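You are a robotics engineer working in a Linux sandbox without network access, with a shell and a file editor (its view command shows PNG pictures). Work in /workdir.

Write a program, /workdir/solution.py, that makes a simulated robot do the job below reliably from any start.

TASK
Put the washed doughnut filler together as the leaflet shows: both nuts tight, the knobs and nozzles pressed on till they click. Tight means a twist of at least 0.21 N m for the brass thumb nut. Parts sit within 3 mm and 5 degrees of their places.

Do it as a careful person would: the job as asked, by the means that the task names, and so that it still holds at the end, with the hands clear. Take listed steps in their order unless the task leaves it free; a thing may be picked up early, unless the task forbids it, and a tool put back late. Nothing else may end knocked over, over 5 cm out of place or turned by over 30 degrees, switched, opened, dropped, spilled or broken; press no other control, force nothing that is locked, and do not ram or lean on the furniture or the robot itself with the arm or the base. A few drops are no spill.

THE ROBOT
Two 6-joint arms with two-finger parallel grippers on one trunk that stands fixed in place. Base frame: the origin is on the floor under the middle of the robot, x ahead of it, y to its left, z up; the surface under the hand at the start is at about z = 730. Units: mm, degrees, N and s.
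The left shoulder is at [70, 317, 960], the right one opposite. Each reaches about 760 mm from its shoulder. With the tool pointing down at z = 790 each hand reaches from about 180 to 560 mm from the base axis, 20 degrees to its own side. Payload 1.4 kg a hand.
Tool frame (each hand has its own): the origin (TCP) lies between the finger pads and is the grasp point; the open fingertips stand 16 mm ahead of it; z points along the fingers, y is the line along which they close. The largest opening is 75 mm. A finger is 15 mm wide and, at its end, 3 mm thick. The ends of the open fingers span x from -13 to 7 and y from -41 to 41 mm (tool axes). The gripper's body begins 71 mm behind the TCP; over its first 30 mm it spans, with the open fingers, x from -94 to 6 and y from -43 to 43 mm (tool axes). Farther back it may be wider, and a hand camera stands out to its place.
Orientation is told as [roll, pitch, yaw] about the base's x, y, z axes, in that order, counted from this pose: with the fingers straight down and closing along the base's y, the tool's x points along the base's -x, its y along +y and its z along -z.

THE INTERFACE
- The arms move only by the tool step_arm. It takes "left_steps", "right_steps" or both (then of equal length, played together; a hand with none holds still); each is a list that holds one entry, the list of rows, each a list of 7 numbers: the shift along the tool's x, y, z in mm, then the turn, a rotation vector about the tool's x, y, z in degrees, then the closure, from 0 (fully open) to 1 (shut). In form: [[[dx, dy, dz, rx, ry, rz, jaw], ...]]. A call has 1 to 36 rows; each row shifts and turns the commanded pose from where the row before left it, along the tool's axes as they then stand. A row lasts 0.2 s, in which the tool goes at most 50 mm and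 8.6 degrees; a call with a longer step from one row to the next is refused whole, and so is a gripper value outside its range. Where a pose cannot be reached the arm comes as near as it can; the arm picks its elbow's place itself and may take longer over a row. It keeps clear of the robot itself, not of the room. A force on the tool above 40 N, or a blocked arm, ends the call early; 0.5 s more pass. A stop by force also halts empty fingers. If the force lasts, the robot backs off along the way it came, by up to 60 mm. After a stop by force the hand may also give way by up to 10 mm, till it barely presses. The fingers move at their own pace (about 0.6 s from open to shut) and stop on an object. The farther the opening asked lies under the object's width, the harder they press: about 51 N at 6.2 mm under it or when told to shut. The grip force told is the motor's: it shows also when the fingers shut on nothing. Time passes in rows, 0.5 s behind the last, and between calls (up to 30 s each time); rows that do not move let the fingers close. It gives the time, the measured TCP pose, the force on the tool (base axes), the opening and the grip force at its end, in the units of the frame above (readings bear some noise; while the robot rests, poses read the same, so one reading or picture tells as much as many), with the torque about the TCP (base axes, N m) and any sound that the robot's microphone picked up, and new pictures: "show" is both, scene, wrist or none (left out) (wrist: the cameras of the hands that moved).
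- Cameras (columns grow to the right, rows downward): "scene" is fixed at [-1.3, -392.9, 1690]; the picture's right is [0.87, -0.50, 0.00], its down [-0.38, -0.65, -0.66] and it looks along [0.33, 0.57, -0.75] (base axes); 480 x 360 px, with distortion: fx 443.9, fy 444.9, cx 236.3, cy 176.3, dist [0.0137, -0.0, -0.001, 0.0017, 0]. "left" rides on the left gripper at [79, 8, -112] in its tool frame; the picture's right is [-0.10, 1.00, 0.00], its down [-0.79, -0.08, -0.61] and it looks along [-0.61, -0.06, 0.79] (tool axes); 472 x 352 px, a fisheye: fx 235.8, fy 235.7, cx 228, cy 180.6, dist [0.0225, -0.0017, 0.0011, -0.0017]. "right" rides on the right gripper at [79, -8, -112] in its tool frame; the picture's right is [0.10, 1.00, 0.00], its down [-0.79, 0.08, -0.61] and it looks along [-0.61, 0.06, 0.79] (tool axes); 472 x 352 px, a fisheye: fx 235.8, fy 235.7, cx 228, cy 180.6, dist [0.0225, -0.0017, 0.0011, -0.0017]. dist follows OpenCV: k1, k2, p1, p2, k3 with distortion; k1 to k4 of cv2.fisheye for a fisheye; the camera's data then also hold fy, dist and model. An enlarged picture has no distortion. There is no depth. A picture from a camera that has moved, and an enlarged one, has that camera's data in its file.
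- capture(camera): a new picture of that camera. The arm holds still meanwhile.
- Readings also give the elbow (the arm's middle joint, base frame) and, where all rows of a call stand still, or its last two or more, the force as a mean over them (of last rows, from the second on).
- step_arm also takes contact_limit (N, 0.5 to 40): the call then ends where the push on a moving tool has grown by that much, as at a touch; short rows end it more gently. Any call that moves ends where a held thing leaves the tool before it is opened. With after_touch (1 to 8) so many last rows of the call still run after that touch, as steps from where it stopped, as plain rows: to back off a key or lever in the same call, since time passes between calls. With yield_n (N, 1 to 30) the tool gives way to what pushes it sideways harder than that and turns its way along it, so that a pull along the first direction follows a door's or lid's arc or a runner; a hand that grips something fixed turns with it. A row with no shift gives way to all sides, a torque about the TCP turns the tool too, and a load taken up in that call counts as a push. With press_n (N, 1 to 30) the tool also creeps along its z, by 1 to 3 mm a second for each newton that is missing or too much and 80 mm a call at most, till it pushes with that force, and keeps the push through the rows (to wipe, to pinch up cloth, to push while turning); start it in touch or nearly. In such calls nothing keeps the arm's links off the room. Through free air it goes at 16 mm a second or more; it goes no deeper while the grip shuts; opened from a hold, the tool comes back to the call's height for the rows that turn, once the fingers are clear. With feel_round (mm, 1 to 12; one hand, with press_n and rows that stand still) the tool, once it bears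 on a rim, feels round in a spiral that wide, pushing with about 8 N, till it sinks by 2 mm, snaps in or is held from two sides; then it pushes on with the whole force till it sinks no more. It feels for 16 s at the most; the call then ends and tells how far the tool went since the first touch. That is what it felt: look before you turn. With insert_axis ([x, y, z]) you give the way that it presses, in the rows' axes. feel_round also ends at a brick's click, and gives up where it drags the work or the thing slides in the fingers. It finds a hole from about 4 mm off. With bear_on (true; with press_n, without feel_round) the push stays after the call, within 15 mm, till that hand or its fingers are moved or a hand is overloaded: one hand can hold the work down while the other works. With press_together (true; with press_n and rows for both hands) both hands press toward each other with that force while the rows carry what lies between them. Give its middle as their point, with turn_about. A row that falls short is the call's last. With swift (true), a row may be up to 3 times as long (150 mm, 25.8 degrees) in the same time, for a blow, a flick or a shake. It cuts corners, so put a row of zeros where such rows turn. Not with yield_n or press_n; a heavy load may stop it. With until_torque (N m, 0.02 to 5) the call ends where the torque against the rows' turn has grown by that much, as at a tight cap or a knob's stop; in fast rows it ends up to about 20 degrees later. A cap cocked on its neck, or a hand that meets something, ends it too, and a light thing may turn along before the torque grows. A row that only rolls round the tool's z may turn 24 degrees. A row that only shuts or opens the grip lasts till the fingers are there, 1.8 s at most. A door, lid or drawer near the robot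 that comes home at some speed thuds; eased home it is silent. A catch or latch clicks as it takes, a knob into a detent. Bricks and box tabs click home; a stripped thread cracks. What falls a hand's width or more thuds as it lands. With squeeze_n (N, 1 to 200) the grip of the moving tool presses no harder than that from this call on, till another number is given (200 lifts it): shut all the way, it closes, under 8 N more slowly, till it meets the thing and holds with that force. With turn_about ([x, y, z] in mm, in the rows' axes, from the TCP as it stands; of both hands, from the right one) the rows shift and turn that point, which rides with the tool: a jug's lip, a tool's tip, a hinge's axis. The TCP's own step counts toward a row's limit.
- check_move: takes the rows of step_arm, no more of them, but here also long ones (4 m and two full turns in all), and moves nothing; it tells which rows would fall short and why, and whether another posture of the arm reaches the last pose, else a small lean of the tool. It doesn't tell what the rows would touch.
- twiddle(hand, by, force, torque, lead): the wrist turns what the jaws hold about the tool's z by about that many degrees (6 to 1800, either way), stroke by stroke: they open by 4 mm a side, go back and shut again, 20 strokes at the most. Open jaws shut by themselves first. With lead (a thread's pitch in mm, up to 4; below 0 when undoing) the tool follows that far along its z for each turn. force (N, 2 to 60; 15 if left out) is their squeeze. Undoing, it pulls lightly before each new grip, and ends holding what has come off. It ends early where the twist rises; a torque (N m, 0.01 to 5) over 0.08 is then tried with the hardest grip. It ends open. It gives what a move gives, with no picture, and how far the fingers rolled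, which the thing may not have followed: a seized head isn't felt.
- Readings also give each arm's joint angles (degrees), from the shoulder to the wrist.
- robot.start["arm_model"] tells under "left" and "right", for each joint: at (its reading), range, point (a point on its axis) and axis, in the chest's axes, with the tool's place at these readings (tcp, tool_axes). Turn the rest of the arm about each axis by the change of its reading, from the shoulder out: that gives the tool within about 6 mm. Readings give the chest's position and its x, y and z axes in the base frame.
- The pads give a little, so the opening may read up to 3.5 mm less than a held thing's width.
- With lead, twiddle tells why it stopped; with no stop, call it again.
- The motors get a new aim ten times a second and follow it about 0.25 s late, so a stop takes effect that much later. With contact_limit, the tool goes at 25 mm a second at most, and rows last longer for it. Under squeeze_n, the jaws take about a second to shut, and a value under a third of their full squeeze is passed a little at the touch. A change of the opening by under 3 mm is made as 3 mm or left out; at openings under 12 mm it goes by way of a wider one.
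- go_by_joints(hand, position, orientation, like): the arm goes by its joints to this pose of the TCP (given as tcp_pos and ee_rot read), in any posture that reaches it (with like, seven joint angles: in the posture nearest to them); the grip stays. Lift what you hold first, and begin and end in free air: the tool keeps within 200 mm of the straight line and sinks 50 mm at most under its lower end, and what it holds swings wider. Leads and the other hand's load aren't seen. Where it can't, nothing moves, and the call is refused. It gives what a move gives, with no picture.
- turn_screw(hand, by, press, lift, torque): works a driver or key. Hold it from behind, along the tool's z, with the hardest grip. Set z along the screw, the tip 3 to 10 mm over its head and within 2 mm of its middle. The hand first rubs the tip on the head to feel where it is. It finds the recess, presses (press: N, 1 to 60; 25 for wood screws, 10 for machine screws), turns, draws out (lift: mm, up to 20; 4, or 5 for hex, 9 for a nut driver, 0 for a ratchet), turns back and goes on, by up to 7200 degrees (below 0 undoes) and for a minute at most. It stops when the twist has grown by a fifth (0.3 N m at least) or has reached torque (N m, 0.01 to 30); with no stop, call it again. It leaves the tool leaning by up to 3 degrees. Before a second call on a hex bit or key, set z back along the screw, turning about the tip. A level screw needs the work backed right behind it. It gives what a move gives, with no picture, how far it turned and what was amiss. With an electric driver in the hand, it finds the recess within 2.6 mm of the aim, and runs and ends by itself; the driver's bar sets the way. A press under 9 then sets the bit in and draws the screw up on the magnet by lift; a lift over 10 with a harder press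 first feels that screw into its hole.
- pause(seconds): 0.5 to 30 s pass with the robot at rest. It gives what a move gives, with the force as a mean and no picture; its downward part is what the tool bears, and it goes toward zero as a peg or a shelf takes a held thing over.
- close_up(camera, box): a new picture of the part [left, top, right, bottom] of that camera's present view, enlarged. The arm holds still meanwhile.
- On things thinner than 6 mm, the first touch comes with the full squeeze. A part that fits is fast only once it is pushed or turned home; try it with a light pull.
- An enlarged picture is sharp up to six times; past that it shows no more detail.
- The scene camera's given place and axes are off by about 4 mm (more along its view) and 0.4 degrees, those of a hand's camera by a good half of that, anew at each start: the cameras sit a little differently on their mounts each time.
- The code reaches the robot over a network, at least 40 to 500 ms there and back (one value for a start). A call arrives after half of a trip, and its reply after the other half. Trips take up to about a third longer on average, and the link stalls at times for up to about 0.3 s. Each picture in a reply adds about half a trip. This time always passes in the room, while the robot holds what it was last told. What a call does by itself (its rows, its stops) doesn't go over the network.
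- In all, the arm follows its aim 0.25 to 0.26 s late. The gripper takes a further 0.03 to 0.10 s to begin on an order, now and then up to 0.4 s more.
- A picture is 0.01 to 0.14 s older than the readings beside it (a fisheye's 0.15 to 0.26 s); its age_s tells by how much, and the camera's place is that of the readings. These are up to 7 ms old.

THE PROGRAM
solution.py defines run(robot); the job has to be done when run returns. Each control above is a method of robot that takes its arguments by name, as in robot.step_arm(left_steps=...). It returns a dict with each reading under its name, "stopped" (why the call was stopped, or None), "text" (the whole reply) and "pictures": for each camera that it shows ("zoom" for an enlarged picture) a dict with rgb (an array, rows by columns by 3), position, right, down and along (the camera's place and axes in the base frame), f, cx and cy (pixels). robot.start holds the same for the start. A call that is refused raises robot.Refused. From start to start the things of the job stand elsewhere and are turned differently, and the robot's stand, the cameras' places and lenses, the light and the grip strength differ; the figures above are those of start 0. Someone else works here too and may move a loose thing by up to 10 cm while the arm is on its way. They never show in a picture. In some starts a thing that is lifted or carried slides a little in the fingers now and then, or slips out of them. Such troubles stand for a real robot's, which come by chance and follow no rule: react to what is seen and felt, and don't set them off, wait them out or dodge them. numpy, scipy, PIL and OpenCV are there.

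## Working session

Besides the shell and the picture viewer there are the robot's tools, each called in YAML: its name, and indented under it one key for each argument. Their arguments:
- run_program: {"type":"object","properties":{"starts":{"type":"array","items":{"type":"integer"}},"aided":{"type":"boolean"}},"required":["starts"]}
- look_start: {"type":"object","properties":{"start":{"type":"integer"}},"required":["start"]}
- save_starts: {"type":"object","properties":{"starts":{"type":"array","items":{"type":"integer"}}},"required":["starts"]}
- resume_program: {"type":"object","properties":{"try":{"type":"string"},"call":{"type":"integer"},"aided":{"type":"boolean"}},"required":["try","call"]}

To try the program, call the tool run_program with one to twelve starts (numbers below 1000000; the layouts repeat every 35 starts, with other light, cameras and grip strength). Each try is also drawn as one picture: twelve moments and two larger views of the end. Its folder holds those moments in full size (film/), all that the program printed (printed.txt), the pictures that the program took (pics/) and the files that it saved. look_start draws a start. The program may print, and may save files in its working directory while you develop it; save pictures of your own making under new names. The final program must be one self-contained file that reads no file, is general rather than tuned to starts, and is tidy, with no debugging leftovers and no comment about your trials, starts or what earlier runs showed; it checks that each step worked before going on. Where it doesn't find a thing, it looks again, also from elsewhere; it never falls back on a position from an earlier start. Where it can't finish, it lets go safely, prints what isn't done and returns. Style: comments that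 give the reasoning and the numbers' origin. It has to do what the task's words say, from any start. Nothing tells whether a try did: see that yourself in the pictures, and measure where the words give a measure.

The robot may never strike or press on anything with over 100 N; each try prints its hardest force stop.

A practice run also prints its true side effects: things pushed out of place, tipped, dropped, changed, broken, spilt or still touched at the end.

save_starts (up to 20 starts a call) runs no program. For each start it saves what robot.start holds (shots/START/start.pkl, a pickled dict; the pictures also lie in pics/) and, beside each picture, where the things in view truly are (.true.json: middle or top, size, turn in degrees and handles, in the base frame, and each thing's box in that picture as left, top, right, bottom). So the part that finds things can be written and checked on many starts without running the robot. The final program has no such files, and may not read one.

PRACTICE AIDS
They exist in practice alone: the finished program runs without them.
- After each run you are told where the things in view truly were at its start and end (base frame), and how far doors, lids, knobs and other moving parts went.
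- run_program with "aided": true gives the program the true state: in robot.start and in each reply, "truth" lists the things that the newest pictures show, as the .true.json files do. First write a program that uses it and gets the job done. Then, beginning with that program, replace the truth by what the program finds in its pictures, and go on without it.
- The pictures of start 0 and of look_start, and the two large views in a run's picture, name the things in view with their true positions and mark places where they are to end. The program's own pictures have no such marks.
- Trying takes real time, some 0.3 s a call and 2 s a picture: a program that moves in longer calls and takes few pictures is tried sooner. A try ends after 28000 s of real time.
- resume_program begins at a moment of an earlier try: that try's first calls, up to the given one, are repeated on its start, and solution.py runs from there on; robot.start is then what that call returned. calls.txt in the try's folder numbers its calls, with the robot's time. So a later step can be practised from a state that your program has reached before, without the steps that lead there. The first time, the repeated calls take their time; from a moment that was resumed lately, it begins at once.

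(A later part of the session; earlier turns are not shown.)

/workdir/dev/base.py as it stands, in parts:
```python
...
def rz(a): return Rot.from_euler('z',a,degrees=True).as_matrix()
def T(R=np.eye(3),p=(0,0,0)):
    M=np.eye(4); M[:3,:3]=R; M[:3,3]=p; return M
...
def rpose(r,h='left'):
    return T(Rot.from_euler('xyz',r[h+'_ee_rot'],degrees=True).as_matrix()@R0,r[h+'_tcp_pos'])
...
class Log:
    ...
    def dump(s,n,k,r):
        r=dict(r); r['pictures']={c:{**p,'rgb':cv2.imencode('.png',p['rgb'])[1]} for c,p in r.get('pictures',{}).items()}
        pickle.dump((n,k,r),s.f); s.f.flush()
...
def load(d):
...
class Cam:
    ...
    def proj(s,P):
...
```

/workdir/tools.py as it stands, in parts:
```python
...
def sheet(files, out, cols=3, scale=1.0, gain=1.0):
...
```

View /workdir/tmp/s.png

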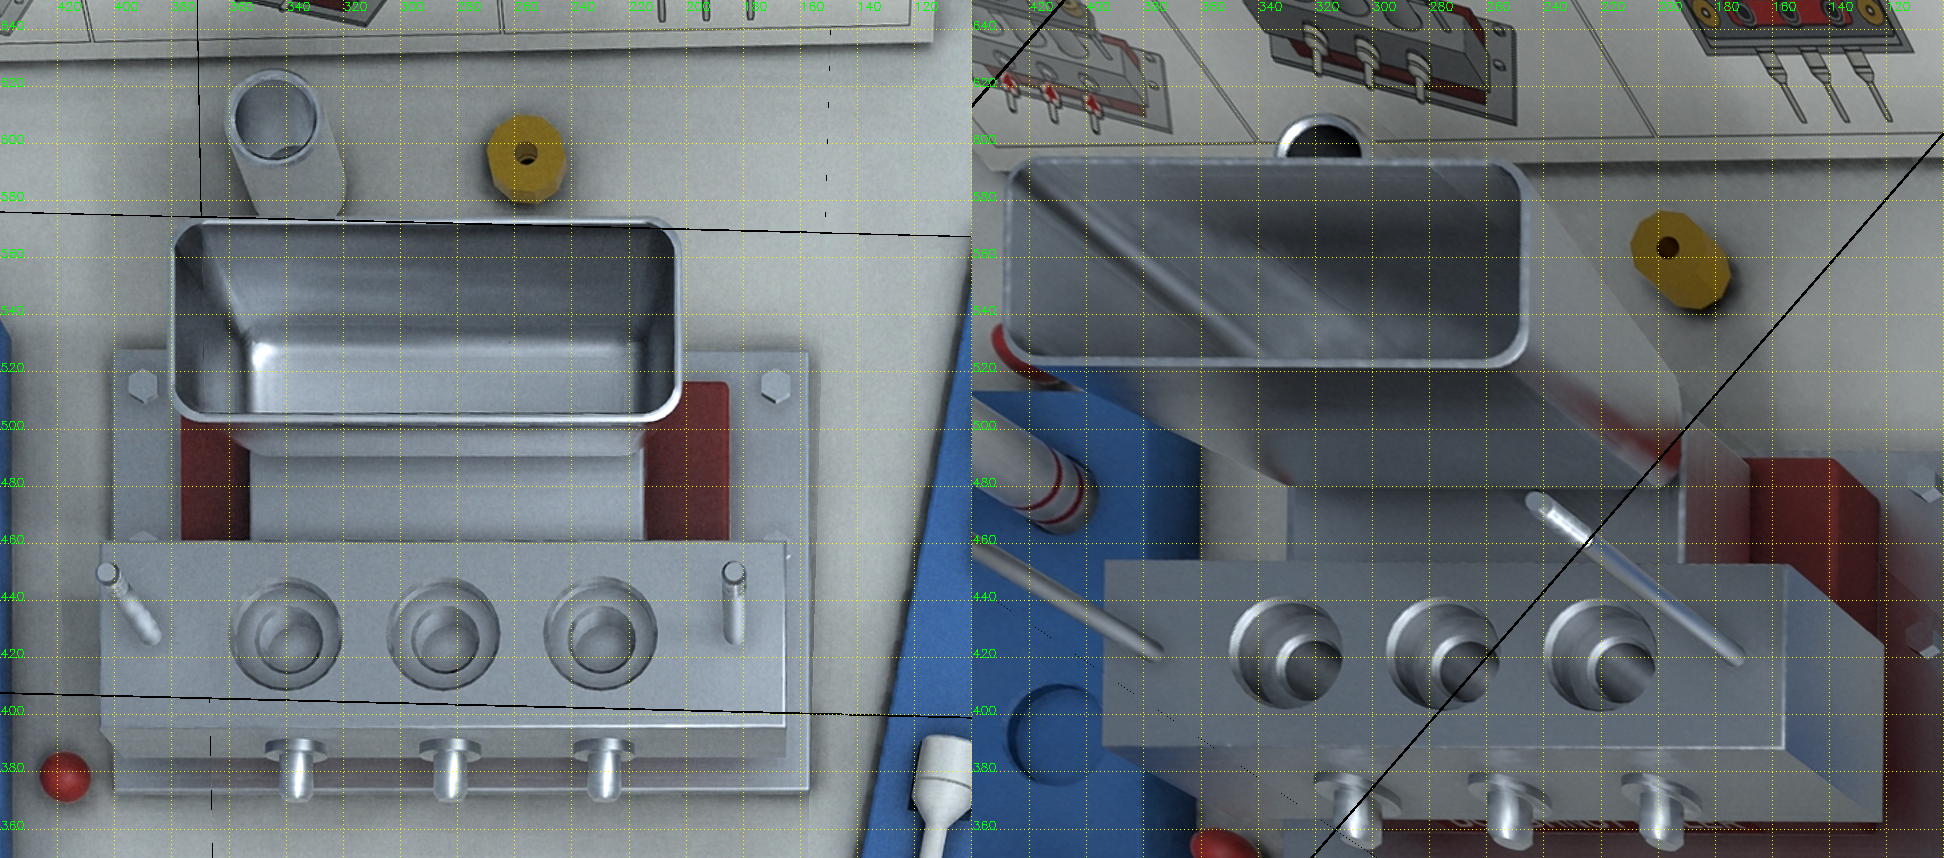

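View /workdir/tmp/s2.png

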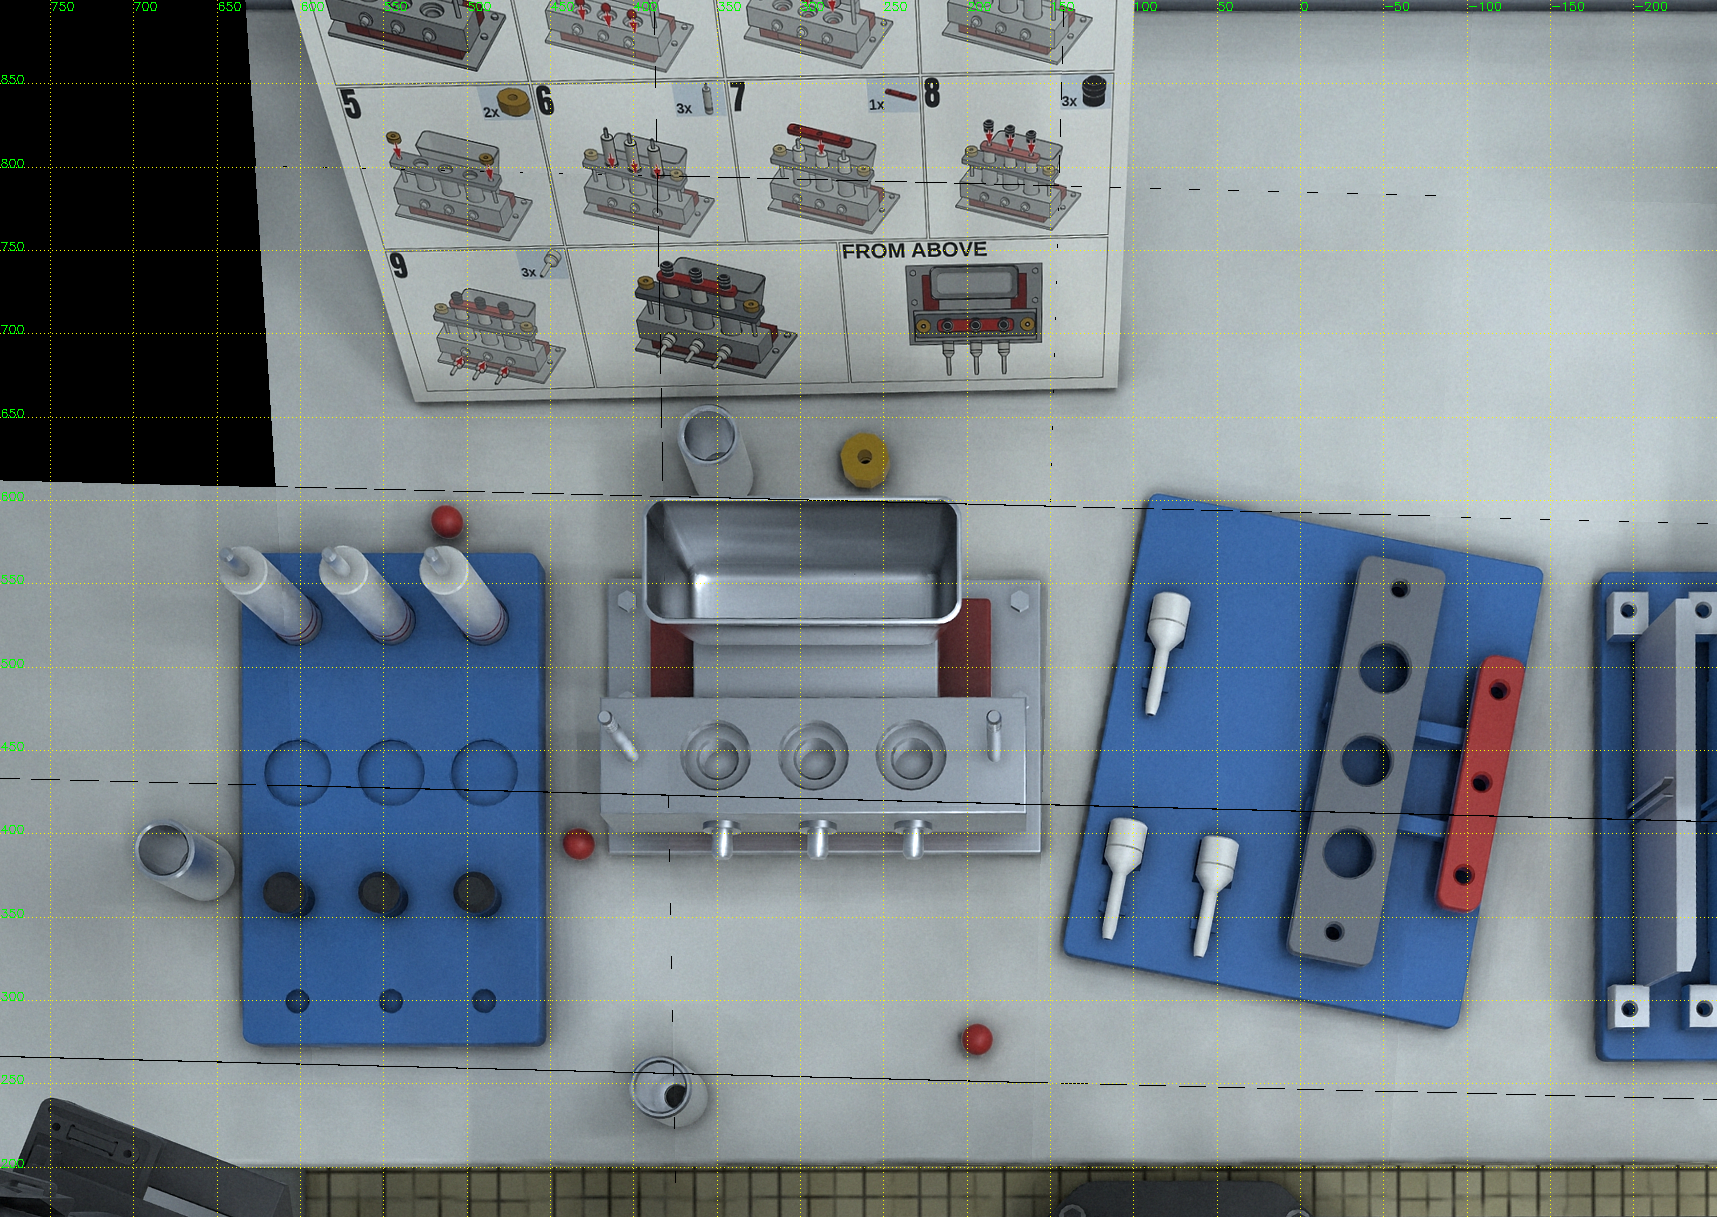

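```bash
cd /workdir; cat > dev/fit0.py <<'E'
from base import *
np.set_printoptions(precision=2,suppress=True,linewidth=200)
def seg(a,b,step=6):
    a,b=np.array(a,float),np.array(b,float); n=max(2,int(np.linalg.norm(b-a)/step)); t=(np.arange(n)+.5)/n
    return np.hstack([a+t[:,None]*(b-a),np.tile((b-a)/np.linalg.norm(b-a),(n,1))])
def segn(a,b,n):
    a,b=np.array(a,float),np.array(b,float); t=(np.arange(n)+.5)/n*.9+.05
    return np.hstack([a+t[:,None]*(b-a),np.tile((b-a)/np.linalg.norm(b-a),(n,1))])
def circ(c,r,n=24):
    a=np.arange(n)*2*np.pi/n; z=a*0
    return np.stack([c[0]+r*np.cos(a),c[1]+r*np.sin(a),c[2]+z,-np.sin(a),np.cos(a),z],1)
def rect(x0,x1,y0,y1,z,nx,ny):
    return np.vstack([segn((x0,y0,z),(x1,y0,z),nx),segn((x0,y1,z),(x1,y1,z),nx),segn((x0,y0,z),(x0,y1,z),ny),segn((x1,y0,z),(x1,y1,z),ny)])
def xf(F,E): return np.hstack([E[:,:3]@F[:3,:3].T+F[:3,3],E[:,3:]@F[:3,:3].T])
def flat(x,y,yaw): return T(rz(yaw),(x,y,730))
def prep(c):
    c.im=cv2.GaussianBlur(c.rgb.astype(np.float32),(0,0),.7); c.im*=120/np.percentile(c.im,75)
    g=cv2.GaussianBlur(c.rgb.max(2).astype(np.float32),(0,0),1.5)
    return c
def samp(im,uv): 
    uv=uv.astype(np.float32); sh=uv.shape[:-1]; uv=uv.reshape(len(uv),-1,2)
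    return cv2.remap(im,uv[...,0],uv[...,1],cv2.INTER_LINEAR,borderMode=cv2.BORDER_REPLICATE).reshape(sh+im.shape[2:])
def normals(c,E):
    u=c.proj(E[:,:3]); t=c.proj(E[:,:3]+.1*E[:,3:])-u; t/=np.linalg.norm(t,axis=1)[:,None]+1e-12
    return u,t,np.stack([-t[:,1],t[:,0]],1)
def inside(c,E,u,m=4):
    h,w=c.rgb.shape[:2]; ok=(u[:,0]>m)&(u[:,0]<w-m)&(u[:,1]>m)&(u[:,1]<h-m)&((E[:,:3]-c.T[:3,3])@c.T[:3,2]>20)
    if hasattr(c,'mask'): ok&=samp(c.mask,u[:,None])[:,0]<1
    return ok
def measure(c,E,sig):
    u,t,n=normals(c,E); w=int(2.5*sig+2); d=np.arange(-w,w+1)
    pr=samp(c.im,u[:,None,None]+d[None,:,None,None]*n[:,None,None]+np.array([-1.5,0,1.5])[None,None,:,None]*t[:,None,None]).mean(2)
    g=np.linalg.norm(pr[:,2:]-pr[:,:-2],axis=2)/2/1.73; d=d[1:-1]
    pk=np.zeros_like(g); pk[:,1:-1]=g[:,1:-1]*((g[:,1:-1]>=g[:,2:])&(g[:,1:-1]>=g[:,:-2]))
    k=np.argmax(np.minimum(pk,12)*np.exp(-.5*(d/sig)**2),1).clip(1,len(d)-2); i=np.arange(len(k))
    a,b,e=g[i,k-1],g[i,k],g[i,k+1]; r=d[k]+np.clip(.5*(a-e)/(a-2*b+e-1e-9),-.5,.5)
    J=np.stack([((c.proj(E[:,:3]+.1*np.eye(3)[j])-u)*n).sum(1)/.1 for j in range(3)],1)
    wt=np.clip((pk[i,k]-1.5)/4,0,1)*inside(c,E,u)/(1+(r/(.7*sig))**2)**2
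    return r,J,wt
def move(M,x,c): 
    R=Rot.from_rotvec(x[3:]).as_matrix(); return T(R,c-R@c+x[:3])@M
def draw(c,E,sc=2,gain=1.2,col=(0,255,0),im=None):
    if im is None: im=np.clip(cv2.resize(c.rgb,None,fx=sc,fy=sc,interpolation=cv2.INTER_CUBIC)*gain,0,255).astype(np.uint8)
    u,t,n=normals(c,E)
    for a,b in zip(u[inside(c,E,u)],t[inside(c,E,u)]):
        p=(a+.5)*sc-.5; cv2.line(im,tuple(np.round((p-1.5*b)*16).astype(int)),tuple(np.round((p+1.5*b)*16).astype(int)),col,1,cv2.LINE_AA,4)
    return im
def orient(c,blur,nb=8):
    gx=cv2.Sobel(c.im,-1,1,0)/8; gy=cv2.Sobel(c.im,-1,0,1)/8
    out=[]
    for k in range(nb):
        a=k*np.pi/nb; g=np.linalg.norm(gx*np.cos(a)+gy*np.sin(a),axis=2)/1.73; h=np.linalg.norm(-gx*np.sin(a)+gy*np.cos(a),axis=2)/1.73
        g=np.clip((g-h-1)/5,0,1)
        if hasattr(c,'mask'): g[c.mask>0]=0
        out.append(cv2.GaussianBlur(g,(0,0),blur))
    return np.array(out)
def score(c,O,E):
    u,t,n=normals(c,E); ok=inside(c,E,u); k=np.round(np.arctan2(n[:,1],n[:,0])/np.pi*len(O)).astype(int)%len(O); u=np.round(u[ok]).astype(int)
    return O[k[ok],u[:,1],u[:,0]].sum()
def handmask(c):
    h,w=c.rgb.shape[:2]
    P=np.array([[228,180.6]]); g=cv2.GaussianBlur(c.rgb.max(2).astype(np.float32),(0,0),1)
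    m=((g<.42*np.percentile(g,75))&(np.ptp(c.rgb.astype(int),axis=2)<25)).astype(np.uint8)
    m=cv2.morphologyEx(m,cv2.MORPH_OPEN,np.ones((5,5),np.uint8))
    c.mask=cv2.dilate(m,np.ones((9,9),np.uint8))*255
P0=dict(H=60,bx=32,by=120,sr=19.5,sp=55,hz=140,hx0=58,hx1=126,hy=85,lz=20,lx0=-85,lx1=205,ly=90,lhx=-60,lhr=7,lpx=75,lpr=19.5,rz=10,rx0=-140,rx1=140,ry0=-80,ry1=160,ph=15,pz=36,ps=101,psr=4.5,by0=-68,baz=6,bax0=-45,bax1=110,bay=130)
def body(p):
    return np.vstack([rect(-p['bx'],p['bx'],-p['by'],p['by'],p['H'],10,30)]+[circ((0,k*p['sp'],p['H']),p['sr'],32) for k in(-1,0,1)]+[rect(p['hx0'],p['hx1'],-p['hy'],p['hy'],p['hz'],6,16),segn((p['bax0'],-p['bay'],p['baz']),(p['bax0'],p['bay'],p['baz']),20)])
def ltray(p):
    return np.vstack([rect(p['lx0'],p['lx1'],-p['ly'],p['ly'],p['lz'],30,20)]+[circ((p['lhx'],k*55,p['lz']),p['lhr'],12) for k in(-1,0,1)]+[circ((p['lpx'],k*55,p['lz']),p['lpr'],24) for k in(-1,0,1)])
def rtray(p):
    return np.vstack([rect(p['rx0'],p['rx1'],p['ry0'],p['ry1'],p['rz'],30,26),rect(-118,118,-25,25,36,26,6),rect(-75,75,p['by0']-13,p['by0']+13,36,18,3)]+[circ((k*55,0,36),p['ph'],20) for k in(-1,0,1)]+[circ((k*p['ps'],0,36),p['psr'],10) for k in(-1,1)])
E
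cat > tmp/v.py <<'E'
import sys; sys.path.insert(0,'dev'); sys.path.insert(0,'.')
from fit0 import *; from tools import sheet
L=load('runs/007_start51'); c=prep(Cam(L[0][2]['pictures']['scene']))
E=np.vstack([xf(flat(430,280,0),body(P0)),xf(flat(355,530,0),ltray(P0)),xf(flat(433,-44,-11),rtray(P0))])
L=load('runs/007_start16'); c2=prep(Cam(L[0][2]['pictures']['scene']))
sheet([draw(c,E,2),draw(c2,E,2)],'tmp/s.png',cols=2)
E
python3 tmp/v.py
```

```text
(no output)
```

View /workdir/tmp/s.png

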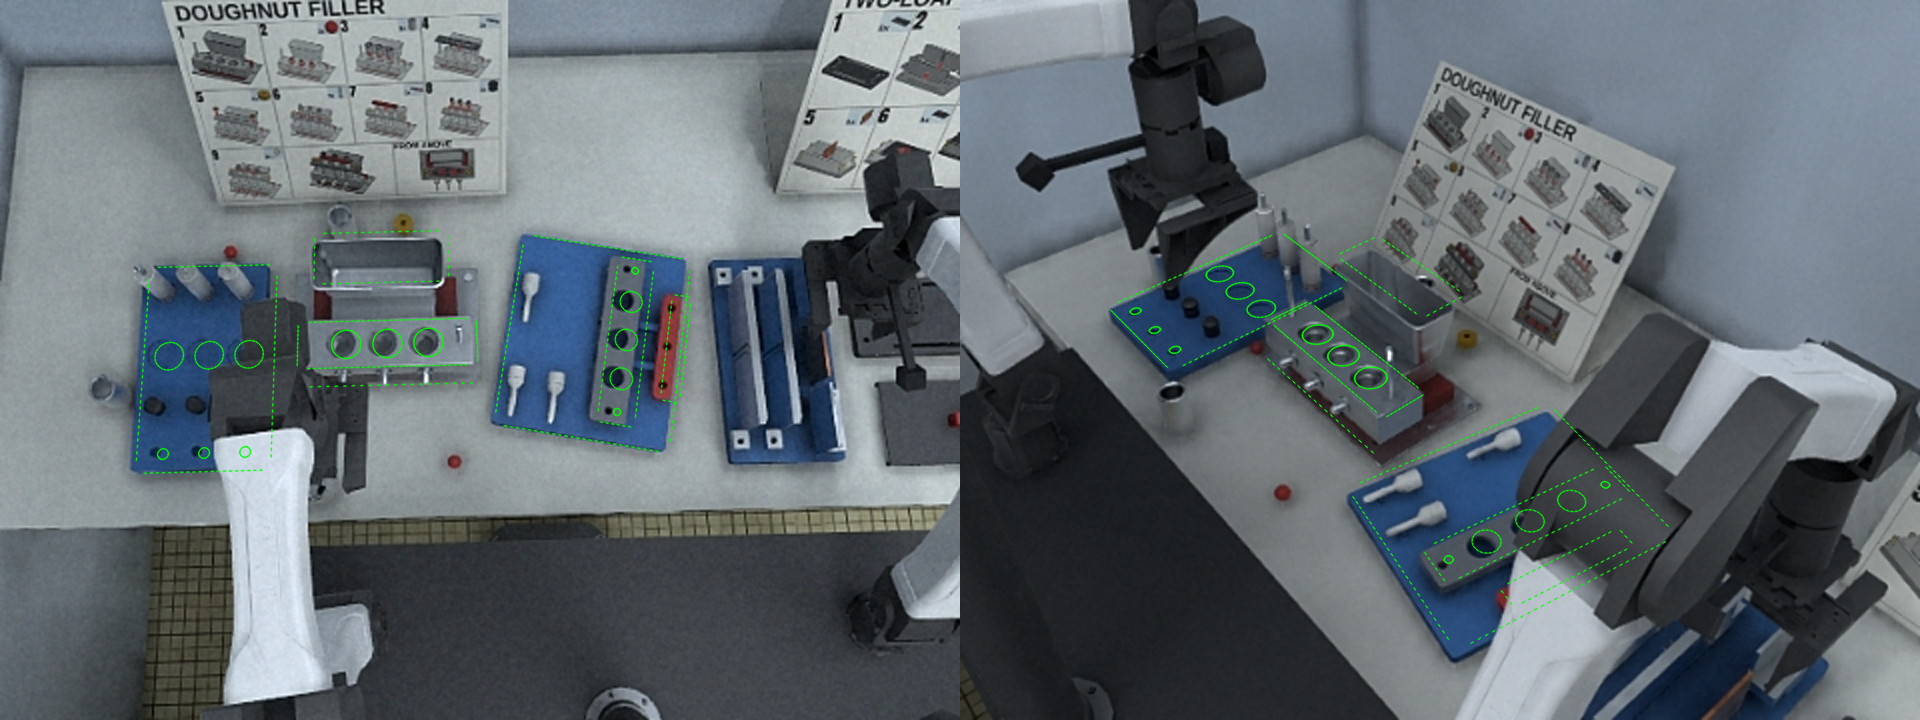

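```bash
cd /workdir; cat > tmp/ba1.py <<'E'
import sys; sys.path.insert(0,'dev'); sys.path.insert(0,'.')
from fit0 import *; from tools import sheet
import json
P0.update(H=68,hz=126,hx0=56,hx1=124)
def fitcam(c,E,sigs=(6,4,3,2,1.5,1),prior=(15,.1)):
    T0=c.T.copy()
    for sig in sigs:
      for it in range(2):
        r,J,w=measure(c,E,sig); A=-np.hstack([J,np.cross(E[:,:3]-c.T[:3,3],J)])
        x0=np.r_[c.T[:3,3]-T0[:3,3],Rot.from_matrix(c.T[:3,:3]@T0[:3,:3].T).as_rotvec()]; Pi=np.diag([1/prior[0]**2]*3+[1/prior[1]**2]*3)
        w2=w/(sig*2)**2
        x=np.linalg.solve(A.T@(A*w2[:,None])+Pi,A.T@(w2*r)-Pi@x0); c.T=move(c.T,x,c.T[:3,3])
    return w.sum(),inside(c,E,c.proj(E[:,:3])).sum()
data={}
for s in (0,3,5,7,10,13):
    L=load(f'runs/006_start{s}'); c=prep(Cam(L[0][2]['pictures']['scene']))
    th=json.load(open(f'shots/{s}/pics/000_scene.true.json'))['things']
    kn=np.array([t['centre'] for t in th if 'knob' in t['name']]).mean(0); pi=np.array([t['centre'] for t in th if 'piston' in t['name']]).mean(0)
    pl=[t for t in th if 'plate' in t['name']][0]
    F=[None,flat(kn[0],kn[1],np.degrees(np.arctan2(*(pi-kn)[1::-1]))),flat(*pl['centre'][:2],pl['yaw'])]
    O=orient(c,1.); B=body(P0)
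    best=max((score(c,O,xf(flat(x,y,a),B)),x,y,a) for x in range(320,520,5) for y in range(200,340,5) for a in range(-16,17,3))
    print(s,best); F[0]=flat(*best[1:])
    E=np.vstack([xf(f,m(P0)) for f,m in zip(F,(body,ltray,rtray))])
    views=[];ims=[]
    for i,(n,k,r) in enumerate(L):
        if n!='step_arm': continue
        c=prep(Cam(r['pictures']['left'])); handmask(c); T0=c.T.copy(); O=orient(c,2.); tcp=rpose(r)[:3,3]; res=[]
        for a in range(-6,7,2):
          for b in np.arange(-7,7.1,1):
            for d in np.arange(-7,7.1,1):
                c.T=move(T0,np.r_[0,0,0,np.radians(T0[:3,:3]@[b,d,a])],T0[:3,3]); res.append((score(c,O,E[::2]),a,b,d,c.T))
        c.T=max(res,key=lambda x:x[0])[-1]
        q=fitcam(c,E); D=c.T@inv(T0); M=rpose(r)
        print(s,i,np.round(q),(D@M)[:3,3]-tcp,Rot.from_matrix(D[:3,:3]).as_rotvec(degrees=True),M[:3,:3].T@Rot.from_matrix(D[:3,:3]).as_rotvec(degrees=True)) if s==5 else 0
        views.append(dict(i=i,T0=T0,T=c.T,M=M,q=q,joints=np.delete(r['left_joint angles'],2))); ims.append(draw(c,E,1))
    data[s]=dict(F=F,views=views)
    if s==5: sheet(ims[:16],'tmp/s.png',cols=4)
pickle.dump(data,open('tmp/ba1.pkl','wb'))
E
time python3 tmp/ba1.py
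```

```text
0 (np.float64(135.30532339688625), 380, 275, -1)
3 (np.float64(141.79668274341174), 485, 275, -1)
5 (np.float64(156.12873611298085), 425, 275, -1)
5 1 [ 96. 197.] [  7.88 -12.23  -2.77] [-3.29  0.75 -4.49] [1.15 3.31 4.38]
5 4 [162. 523.] [  6.39 -10.95  -9.94] [-1.84  0.18 -4.79] [ 2.73 -2.97  3.17]
5 6 [ 54. 110.] [ 4.71 -7.84 -4.3 ] [-2.61  2.57 -4.21] [-1.85  2.91  4.38]
5 8 [32. 77.] [ 1.59 -7.02 -2.93] [-0.97  2.06 -4.45] [2.54 1.27 4.11]
5 10 [143. 318.] [ 6.08 -6.86 -4.46] [-2.02  2.28 -4.38] [0.72 2.7  4.55]
5 12 [207. 472.] [ 6.24 -5.56 -2.48] [-4.39  1.25 -3.79] [ 3.77 -0.65  4.54]
5 14 [163. 517.] [-4.83 -8.98  0.1 ] [-2.48  0.57 -3.61] [3.41 0.91 2.66]
5 16 [181. 502.] [ 4.2  -6.39 -5.2 ] [-1.83  1.97 -4.02] [2.24 0.84 4.21]
5 18 [190. 496.] [ 4.98 -5.38 -4.25] [-2.24  2.39 -4.63] [2.41 0.05 5.13]
5 21 [45. 74.] [-1.3  -8.25 -5.65] [ 1.48  2.21 -5.25] [0.57 2.89 5.09]
5 23 [131. 375.] [-4.19 -0.81 -8.27] [ 0.91  1.4  -4.61] [0.97 1.2  4.65]
5 25 [158. 503.] [-1.21  0.76 -3.39] [-1.54  2.18 -4.63] [1.74 3.07 4.02]
5 27 [118. 311.] [ 1.49 -0.11 -3.47] [-1.22  3.36 -3.59] [3.05 1.06 3.91]
5 29 [153. 400.] [ 3.49  1.49 -1.29] [-0.36  2.79 -4.1 ] [-0.51  2.45  4.29]
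5 31 [145. 271.] [-0.89  1.65 -4.4 ] [-1.53  1.88 -4.62] [2.5  0.03 4.58]
5 33 [130. 343.] [-1.52  2.59 -4.93] [ 0.02  1.28 -4.74] [-0.55  1.96  4.47]
5 35 [ 90. 170.] [-0.21  5.78 -4.28] [ 0.56  1.05 -4.23] [0.78 2.28 3.68]
5 38 [ 70. 351.] [-1.69  4.13 -4.5 ] [ 2.36  2.74 -2.33] [-0.16  3.11  2.97]
5 40 [ 40. 209.] [ 2.56  8.87 -8.08] [ 8.48 -1.26 -1.2 ] [-8.15  1.46  2.52]
5 42 [ 79. 176.] [ 0.7   2.97 -4.13] [ 5.53  2.1  -3.94] [-3.07  3.45  5.4 ]
5 44 [ 62. 313.] [-2.95  1.44  2.42] [ 3.99  2.23 -4.56] [-3.15  1.68  5.38]
5 46 [179. 492.] [-1.54  2.14 -1.49] [-1.41  1.37 -4.85] [1.27 2.44 4.45]
5 48 [192. 501.] [ 1.19 -1.39  0.05] [-2.39  1.74 -4.79] [2.16 2.63 4.48]
5 50 [146. 333.] [ 2.16 -6.59 -7.84] [-0.39  2.91 -5.34] [0.18 3.05 5.27]
7 (np.float64(158.20167380842497), 435, 220, -1)
10 (np.float64(135.69654477012864), 380, 295, -1)
13 (np.float64(140.81107615403215), 415, 275, 2)
real	1m14.900s
user	1m13.648s
sys	0m0.217s
```

View /workdir/tmp/s.png

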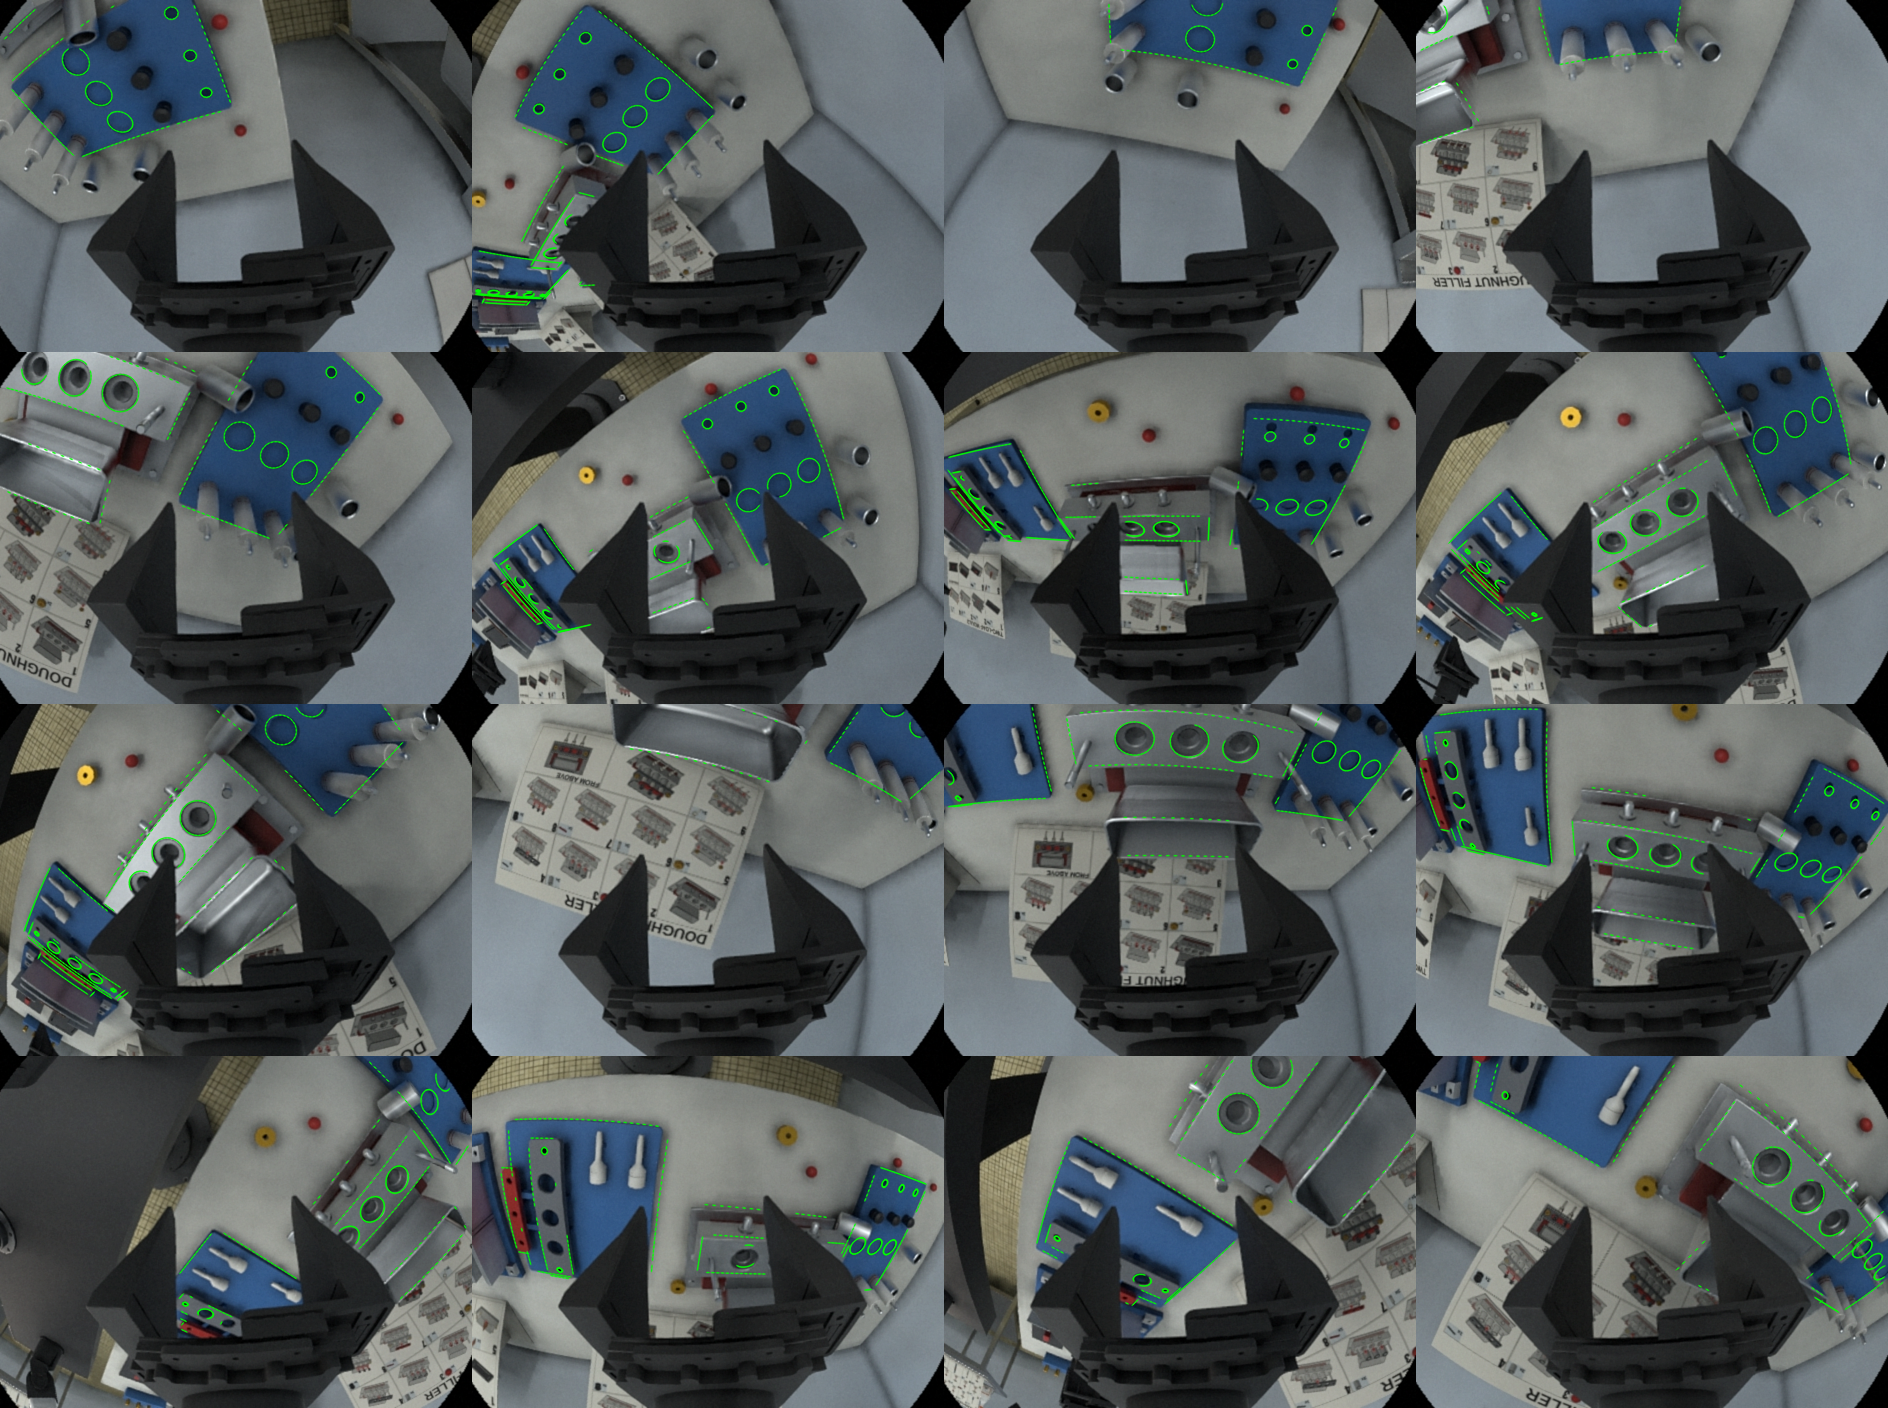

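```bash
cd /workdir; cat >> dev/fit0.py <<'E'
def hidden(P,eye,boxes):
    h=np.zeros(len(P),bool)
    for F,lo,hi in boxes:
        Fi=inv(F); p=P@Fi[:3,:3].T+Fi[:3,3]; d=(Fi[:3,:3]@eye+Fi[:3,3])-p
        with np.errstate(all='ignore'):
            a=(np.array(lo)+1-p)/d; b=(np.array(hi)-1-p)/d
        t0=np.minimum(a,b).max(1); t1=np.maximum(a,b).min(1); h|=(t0<t1)&(t1>0)&(t0<1)
    return h
def boxes(F,p):
    B=[(F[0],(-p['bx'],-p['by'],25),(p['bx'],p['by'],p['H'])),(F[0],(p['hx0']+4,-p['hy']+4,60),(p['hx1']-4,p['hy']-4,p['hz'])),(F[0],(-30,-100,0),(110,100,28)),(F[2],(-118,-25,24),(118,25,36)),(F[2],(-75,-81,24),(75,-55,36))]
    for k in(-55,0,55): B+=[(F[1],(150,k-15,0),(180,k+15,108)),(F[1],(-13,k-13,0),(13,k+13,46))]
    return B
def twist(A,B,c):
    R=A[:3,:3]@B[:3,:3].T; return np.r_[(A@inv(B)@np.r_[c,1])[:3]-c,Rot.from_matrix(R).as_rotvec()]
def kin(v,th):
    return fk(v['qq']+th[:6])@T(Rot.from_rotvec(th[9:12],degrees=True).as_matrix(),th[6:9])@inv(fk(v['qq']))@v['T0']
E
cat > tmp/ba2.py <<'E'
import sys; sys.path.insert(0,'dev'); sys.path.insert(0,'.')
from fit0 import *; from tools import sheet
from scipy.optimize import least_squares
P0.update(H=68,hz=126,hx0=56,hx1=124)
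data=pickle.load(open('tmp/ba1.pkl','rb'))
sth=np.array([1.5]*6+[3]*3+[3]*3)
for s,D in data.items():
    L=load(f'runs/006_start{s}')
    for v in D['views']:
        v['qq']=ik(v['M']); c=prep(Cam(L[v['i']][2]['pictures']['left'])); handmask(c); z=prep(Cam(L[v['i']+1][2]['pictures']['zoom'])); handmask(z); v['cams']=[c,z]
    def res(th): return np.concatenate([twist(v['T'],kin(v,th),v['M'][:3,3])/([3]*3+[.015]*3) for v in D['views']]+[th/sth*.3])
    D['th']=least_squares(res,np.zeros(12),loss='cauchy').x; print(s,D['th'])
    for v in D['views']: v['e']=np.zeros(6)
keys=[k for k in P0 if k not in('sp','pz','by0')]; p=dict(P0); mods=(body,ltray,rtray)
nP=len(keys); idx=nP
for D in data.values():
    D['o']=idx; idx+=21
    for v in D['views']: v['o']=idx; idx+=6
for sig in (4,4,3,3,2,2,2,1.5,1.5,1,1,1):
    H=np.zeros((idx,idx)); g=np.zeros(idx); tot=0;ss=0
    loc=[m(p) for m in mods]; dl=[np.stack([m({**p,k:p[k]+.1})[:,:3]-l[:,:3] for k in keys],-1)/.1 for m,l in zip(mods,loc)]
    own=np.concatenate([[i]*len(l) for i,l in enumerate(loc)])
    H[np.arange(nP),np.arange(nP)]+=1/25
    for D in data.values():
        F=D['F']; E=np.vstack([xf(f,l) for f,l in zip(F,loc)]); dE=np.concatenate([f[:3,:3]@d for f,d in zip(F,dl)]); o=D['o']
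        H[o+np.arange(12),o+np.arange(12)]+=1/sth**2; g[o:o+12]-=D['th']/sth**2
        H[o+12+np.arange(9),o+12+np.arange(9)]+=np.array([1e-2,1e-2,1]*3)
        if 'F0' not in D: D['F0']=list(F)
        for j in (1,2):
            t=twist(F[j],D['F0'][j],F[j][:3,3])[[0,1,5]]; W=np.array([1/.3**2,1/.3**2,1/.006**2]); ii=o+12+3*j+np.arange(3); H[ii,ii]+=W; g[ii]-=W*t
        for v in D['views']:
            c0=v['M'][:3,3]; K=kin(v,D['th']); v['T']=move(K,v['e'],c0)
            dK=np.stack([twist(kin(v,D['th']+np.eye(12)[j]*.01),K,c0)/.01 for j in range(12)],1)
            ii=np.r_[np.arange(nP),o+np.arange(21),v['o']+np.arange(6)]
            vis=~hidden(E[:,:3],v['T'][:3,3],boxes(F,p))
            for c,sc in zip(v['cams'],(1,1.4)):
                c.T=v['T']; r,J,w=measure(c,E,sig*sc); w*=vis
                A=np.zeros((len(r),len(ii))); A[:,:nP]=np.einsum('ij,ijk->ik',J,dE)
                Ac=-np.hstack([J,np.cross(E[:,:3]-c0,J)]); A[:,nP:nP+12]=Ac@dK; A[:,-6:]=Ac
                for j in range(3):
                    m=own==j; A[m,nP+12+3*j:nP+15+3*j]=np.hstack([J[m,:2],np.cross(E[m,:3]-F[j][:3,3],J[m])[:,2:]])
                tot+=w.sum(); ss+=(w*r*r).sum(); w=w/(sig*1.5)**2
                H[np.ix_(ii,ii)]+=A.T@(A*w[:,None]); g[ii]+=A.T@(w*r)
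            W=1/np.array([1.5]*3+[.008]*3)**2; jj=v['o']+np.arange(6); H[jj,jj]+=W; g[jj]-=W*v['e']
    x=np.linalg.solve(H,g); print(sig,tot,(ss/tot)**.5)
    for k,d in zip(keys,x): p[k]+=d
    for D in data.values():
        o=D['o']; D['th']=D['th']+x[o:o+12]
        D['F']=[move(f,np.r_[x[o+12+3*j:o+14+3*j],0,0,0,x[o+14+3*j]],f[:3,3]) for j,f in enumerate(D['F'])]
        for v in D['views']: v['e']=v['e']+x[v['o']:v['o']+6]
print({k:round(float(v),1) for k,v in p.items()})
for s,D in data.items():
    e=np.array([v['e'] for v in D['views']])*([1]*3+[57.3]*3)
    print(s,D['th'],'res',e.std(0),D['F'][0][:2,3])
    if s==5:
        for v,ee in zip(D['views'],e): print(ee,v['qq'])
        E=np.vstack([xf(f,m(p)) for f,m in zip(D['F'],mods)])
        sheet([draw(D['views'][i]['cams'][1],E,1.3) for i in (4,8,10,12,14,16)],'tmp/s.png',cols=3)
    for v in D['views']: del v['cams']
pickle.dump((data,p),open('tmp/ba2.pkl','wb'))
E
time python3 tmp/ba2.py
```

```text
0 [ 0.76  1.84 -1.44  0.86  2.2  -0.02  1.01  2.27 -0.89  0.18 -0.61 -1.62]
3 [-0.27  0.7  -0.52 -1.01  0.06  0.57  1.51 -3.09 -3.43  0.43 -0.4  -0.07]
5 [-0.23  1.29  0.19  0.84 -2.28 -1.06 -6.36  1.38 -4.22 -0.48 -0.44  3.44]
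7 [-0.13  0.74 -2.16  1.43 -0.82  0.67  1.68  2.24  4.35  1.38 -0.56 -5.59]
10 [-0.41 -0.49 -0.4   0.9   0.67 -0.06  0.98  1.11  7.37 -0.36  1.   -0.59]
13 [ 0.53  0.56  0.6   0.81  1.55 -0.26  3.68 -0.31 -4.28 -0.75 -0.04  1.3 ]
4 29780.49559039098 1.8228311750137114
4 37666.23973859378 1.4471168167850272
3 39313.59918684993 0.9971306780572825
3 42751.36657333344 0.8805759722108638
2 39613.24105673008 0.6393161933580319
2 41434.68516689364 0.5983146071191828
2 42701.10741365163 0.5735995887814396
1.5 39801.53034180024 0.4712764310494497
1.5 40643.05906319074 0.4558512835991881
1 34911.92996480929 0.3567888355178547
1 35370.71869561819 0.3490081005353804
1 35604.023274073916 0.34555176194970505
{'H': 75.6, 'bx': 32.6, 'by': 119.6, 'sr': 19.1, 'sp': 55.0, 'hz': 135.0, 'hx0': 54.6, 'hx1': 119.8, 'hy': 82.5, 'lz': 21.0, 'lx0': -89.2, 'lx1': 199.9, 'ly': 87.3, 'lhx': -64.3, 'lhr': 6.8, 'lpx': 70.4, 'lpr': 19.9, 'rz': 10.1, 'rx0': -140.7, 'rx1': 141.4, 'ry0': -87.6, 'ry1': 158.8, 'ph': 14.4, 'pz': 36.0, 'ps': 101.9, 'psr': 4.4, 'by0': -68.0, 'baz': 10.1, 'bax0': -39.6, 'bax1': 110.0, 'bay': 130.0}
0 [ 0.51  0.32  0.19  0.51  2.49  0.27 -1.02  0.43 -2.31  0.13 -0.12 -1.42] res [1.07 1.02 0.91 0.44 0.24 0.16] [372.04 276.45]
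3 [-0.49 -0.23  0.32 -0.6  -0.62  0.58 -1.47 -2.94 -2.88  0.   -0.54 -0.05] res [0.82 1.11 0.77 0.15 0.15 0.15] [472.91 275.16]
5 [-0.65  0.69  0.3   1.54 -2.54 -1.04 -8.22  0.83 -3.34 -0.32 -0.02  3.51] res [0.81 1.9  1.12 0.5  0.21 0.2 ] [421.46 275.59]
[ 0.23 -0.07 -0.2  -0.02 -0.02  0.  ] [-51.02   3.47 112.61  47.6  100.65  30.84]
[ 1.26 -2.67 -2.05 -0.56 -0.05  0.06] [-45.09   1.87 107.56  37.84  82.13 -75.09]
[ 2.93 -2.42 -1.06 -1.1  -0.82 -0.1 ] [-38.96  25.42  71.71  61.56 100.75  66.19]
[-0.31 -1.06 -0.78 -0.67  0.21  0.15] [-23.54  34.53  59.04  58.77  95.51 -15.17]
[ 0.73 -1.92  0.31 -0.77 -0.29  0.1 ] [-21.55  33.94  69.08  71.51  96.2   16.43]
[ 0.52 -1.42 -1.12 -0.06 -0.36  0.22] [-18.59  20.13  83.42  82.21 100.   -38.19]
[ 1.16 -2.89 -1.65 -0.59 -0.06 -0.28] [-26.83 -18.47 131.67  52.47  79.4  -22.81]
[ 0.86  2.1   1.4  -0.38 -0.27  0.22] [  0.04  14.65  96.08  71.28  93.78 -24.57]
[ 0.19  0.85  0.68  0.56 -0.25 -0.11] [  0.78  40.23  63.3   81.15  99.91 -37.15]
[ 0.57 -0.28 -0.48 -0.22  0.05 -0.01] [-3.49 20.06 81.03 45.6  85.64 20.47]
[ 0.58  0.41 -0.66 -0.12 -0.01 -0.18] [  9.4    8.1  101.16  45.69  99.61  21.45]
[ 0.87 -1.33  0.01 -0.12 -0.09 -0.35] [  5.68  -2.58 117.17  51.45  88.51  23.42]
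[ 1.37  2.51  0.35  0.28 -0.45  0.43] [ 32.69  -5.27 117.87  71.18  93.69 -17.29]
[ 2.5   0.52  0.48  0.12 -0.6  -0.11] [30.45 15.39 98.17 70.47 92.3  46.58]
[ 1.07  1.33  1.64  0.5  -0.38 -0.11] [ 26.35  31.51  78.9   69.02  88.85 -25.45]
[ 1.32 -1.34  1.82  0.11 -0.12 -0.24] [15.99 37.17 72.81 59.03 85.09 52.67]
[ 0.56  3.44  0.65  0.7  -0.08  0.17] [30.37 33.23 65.05 62.11 79.2  18.52]
[ 2.2   4.07 -1.04  0.77 -0.28  0.09] [ 50.33  31.22  75.81  69.13 101.81  16.97]
[ 1.17  2.58 -1.65  0.84 -0.27  0.11] [ 49.5   11.87 111.34  24.91  72.35  43.99]
[-0.07  0.09  0.25  0.38 -0.08 -0.28] [ 49.97  25.31  75.3   45.68 101.67  48.75]
[ 1.76  1.16 -1.05  0.32 -0.14 -0.4 ] [ 32.81   0.18 122.89  33.75  95.13  59.15]
[ 0.1  -0.83  0.87  0.01 -0.31 -0.17] [ 7.8  12.78 91.11 67.87 84.85 27.81]
[ 0.11 -2.05  1.9  -0.36 -0.26 -0.2 ] [-2.36 23.55 82.17 68.49 88.63 15.77]
[-0.02  0.29  0.79 -0.1  -0.31  0.05] [-15.46  -0.76 119.79  35.83  95.68  35.22]
7 [-1.51  0.14  0.08 -0.05 -1.87  1.46 -0.31 -1.94 -3.99  0.18 -0.37 -4.34] res [1.39 0.79 0.72 0.18 0.27 0.19] [423.45 225.63]
10 [-0.54  0.57 -0.33  0.56  0.3   0.13  1.63  0.1  -1.96 -0.53  0.4  -0.61] res [0.73 0.98 0.96 0.34 0.22 0.25] [372.78 293.39]
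13 [ 0.32  0.36 -0.19  1.88  1.26 -0.73  1.67  2.03 -4.68 -0.52  0.04  1.34] res [1.36 1.81 1.19 0.51 0.22 0.14] [421.3  276.08]
real	0m37.884s
user	0m57.324s
sys	0m1.228s
```

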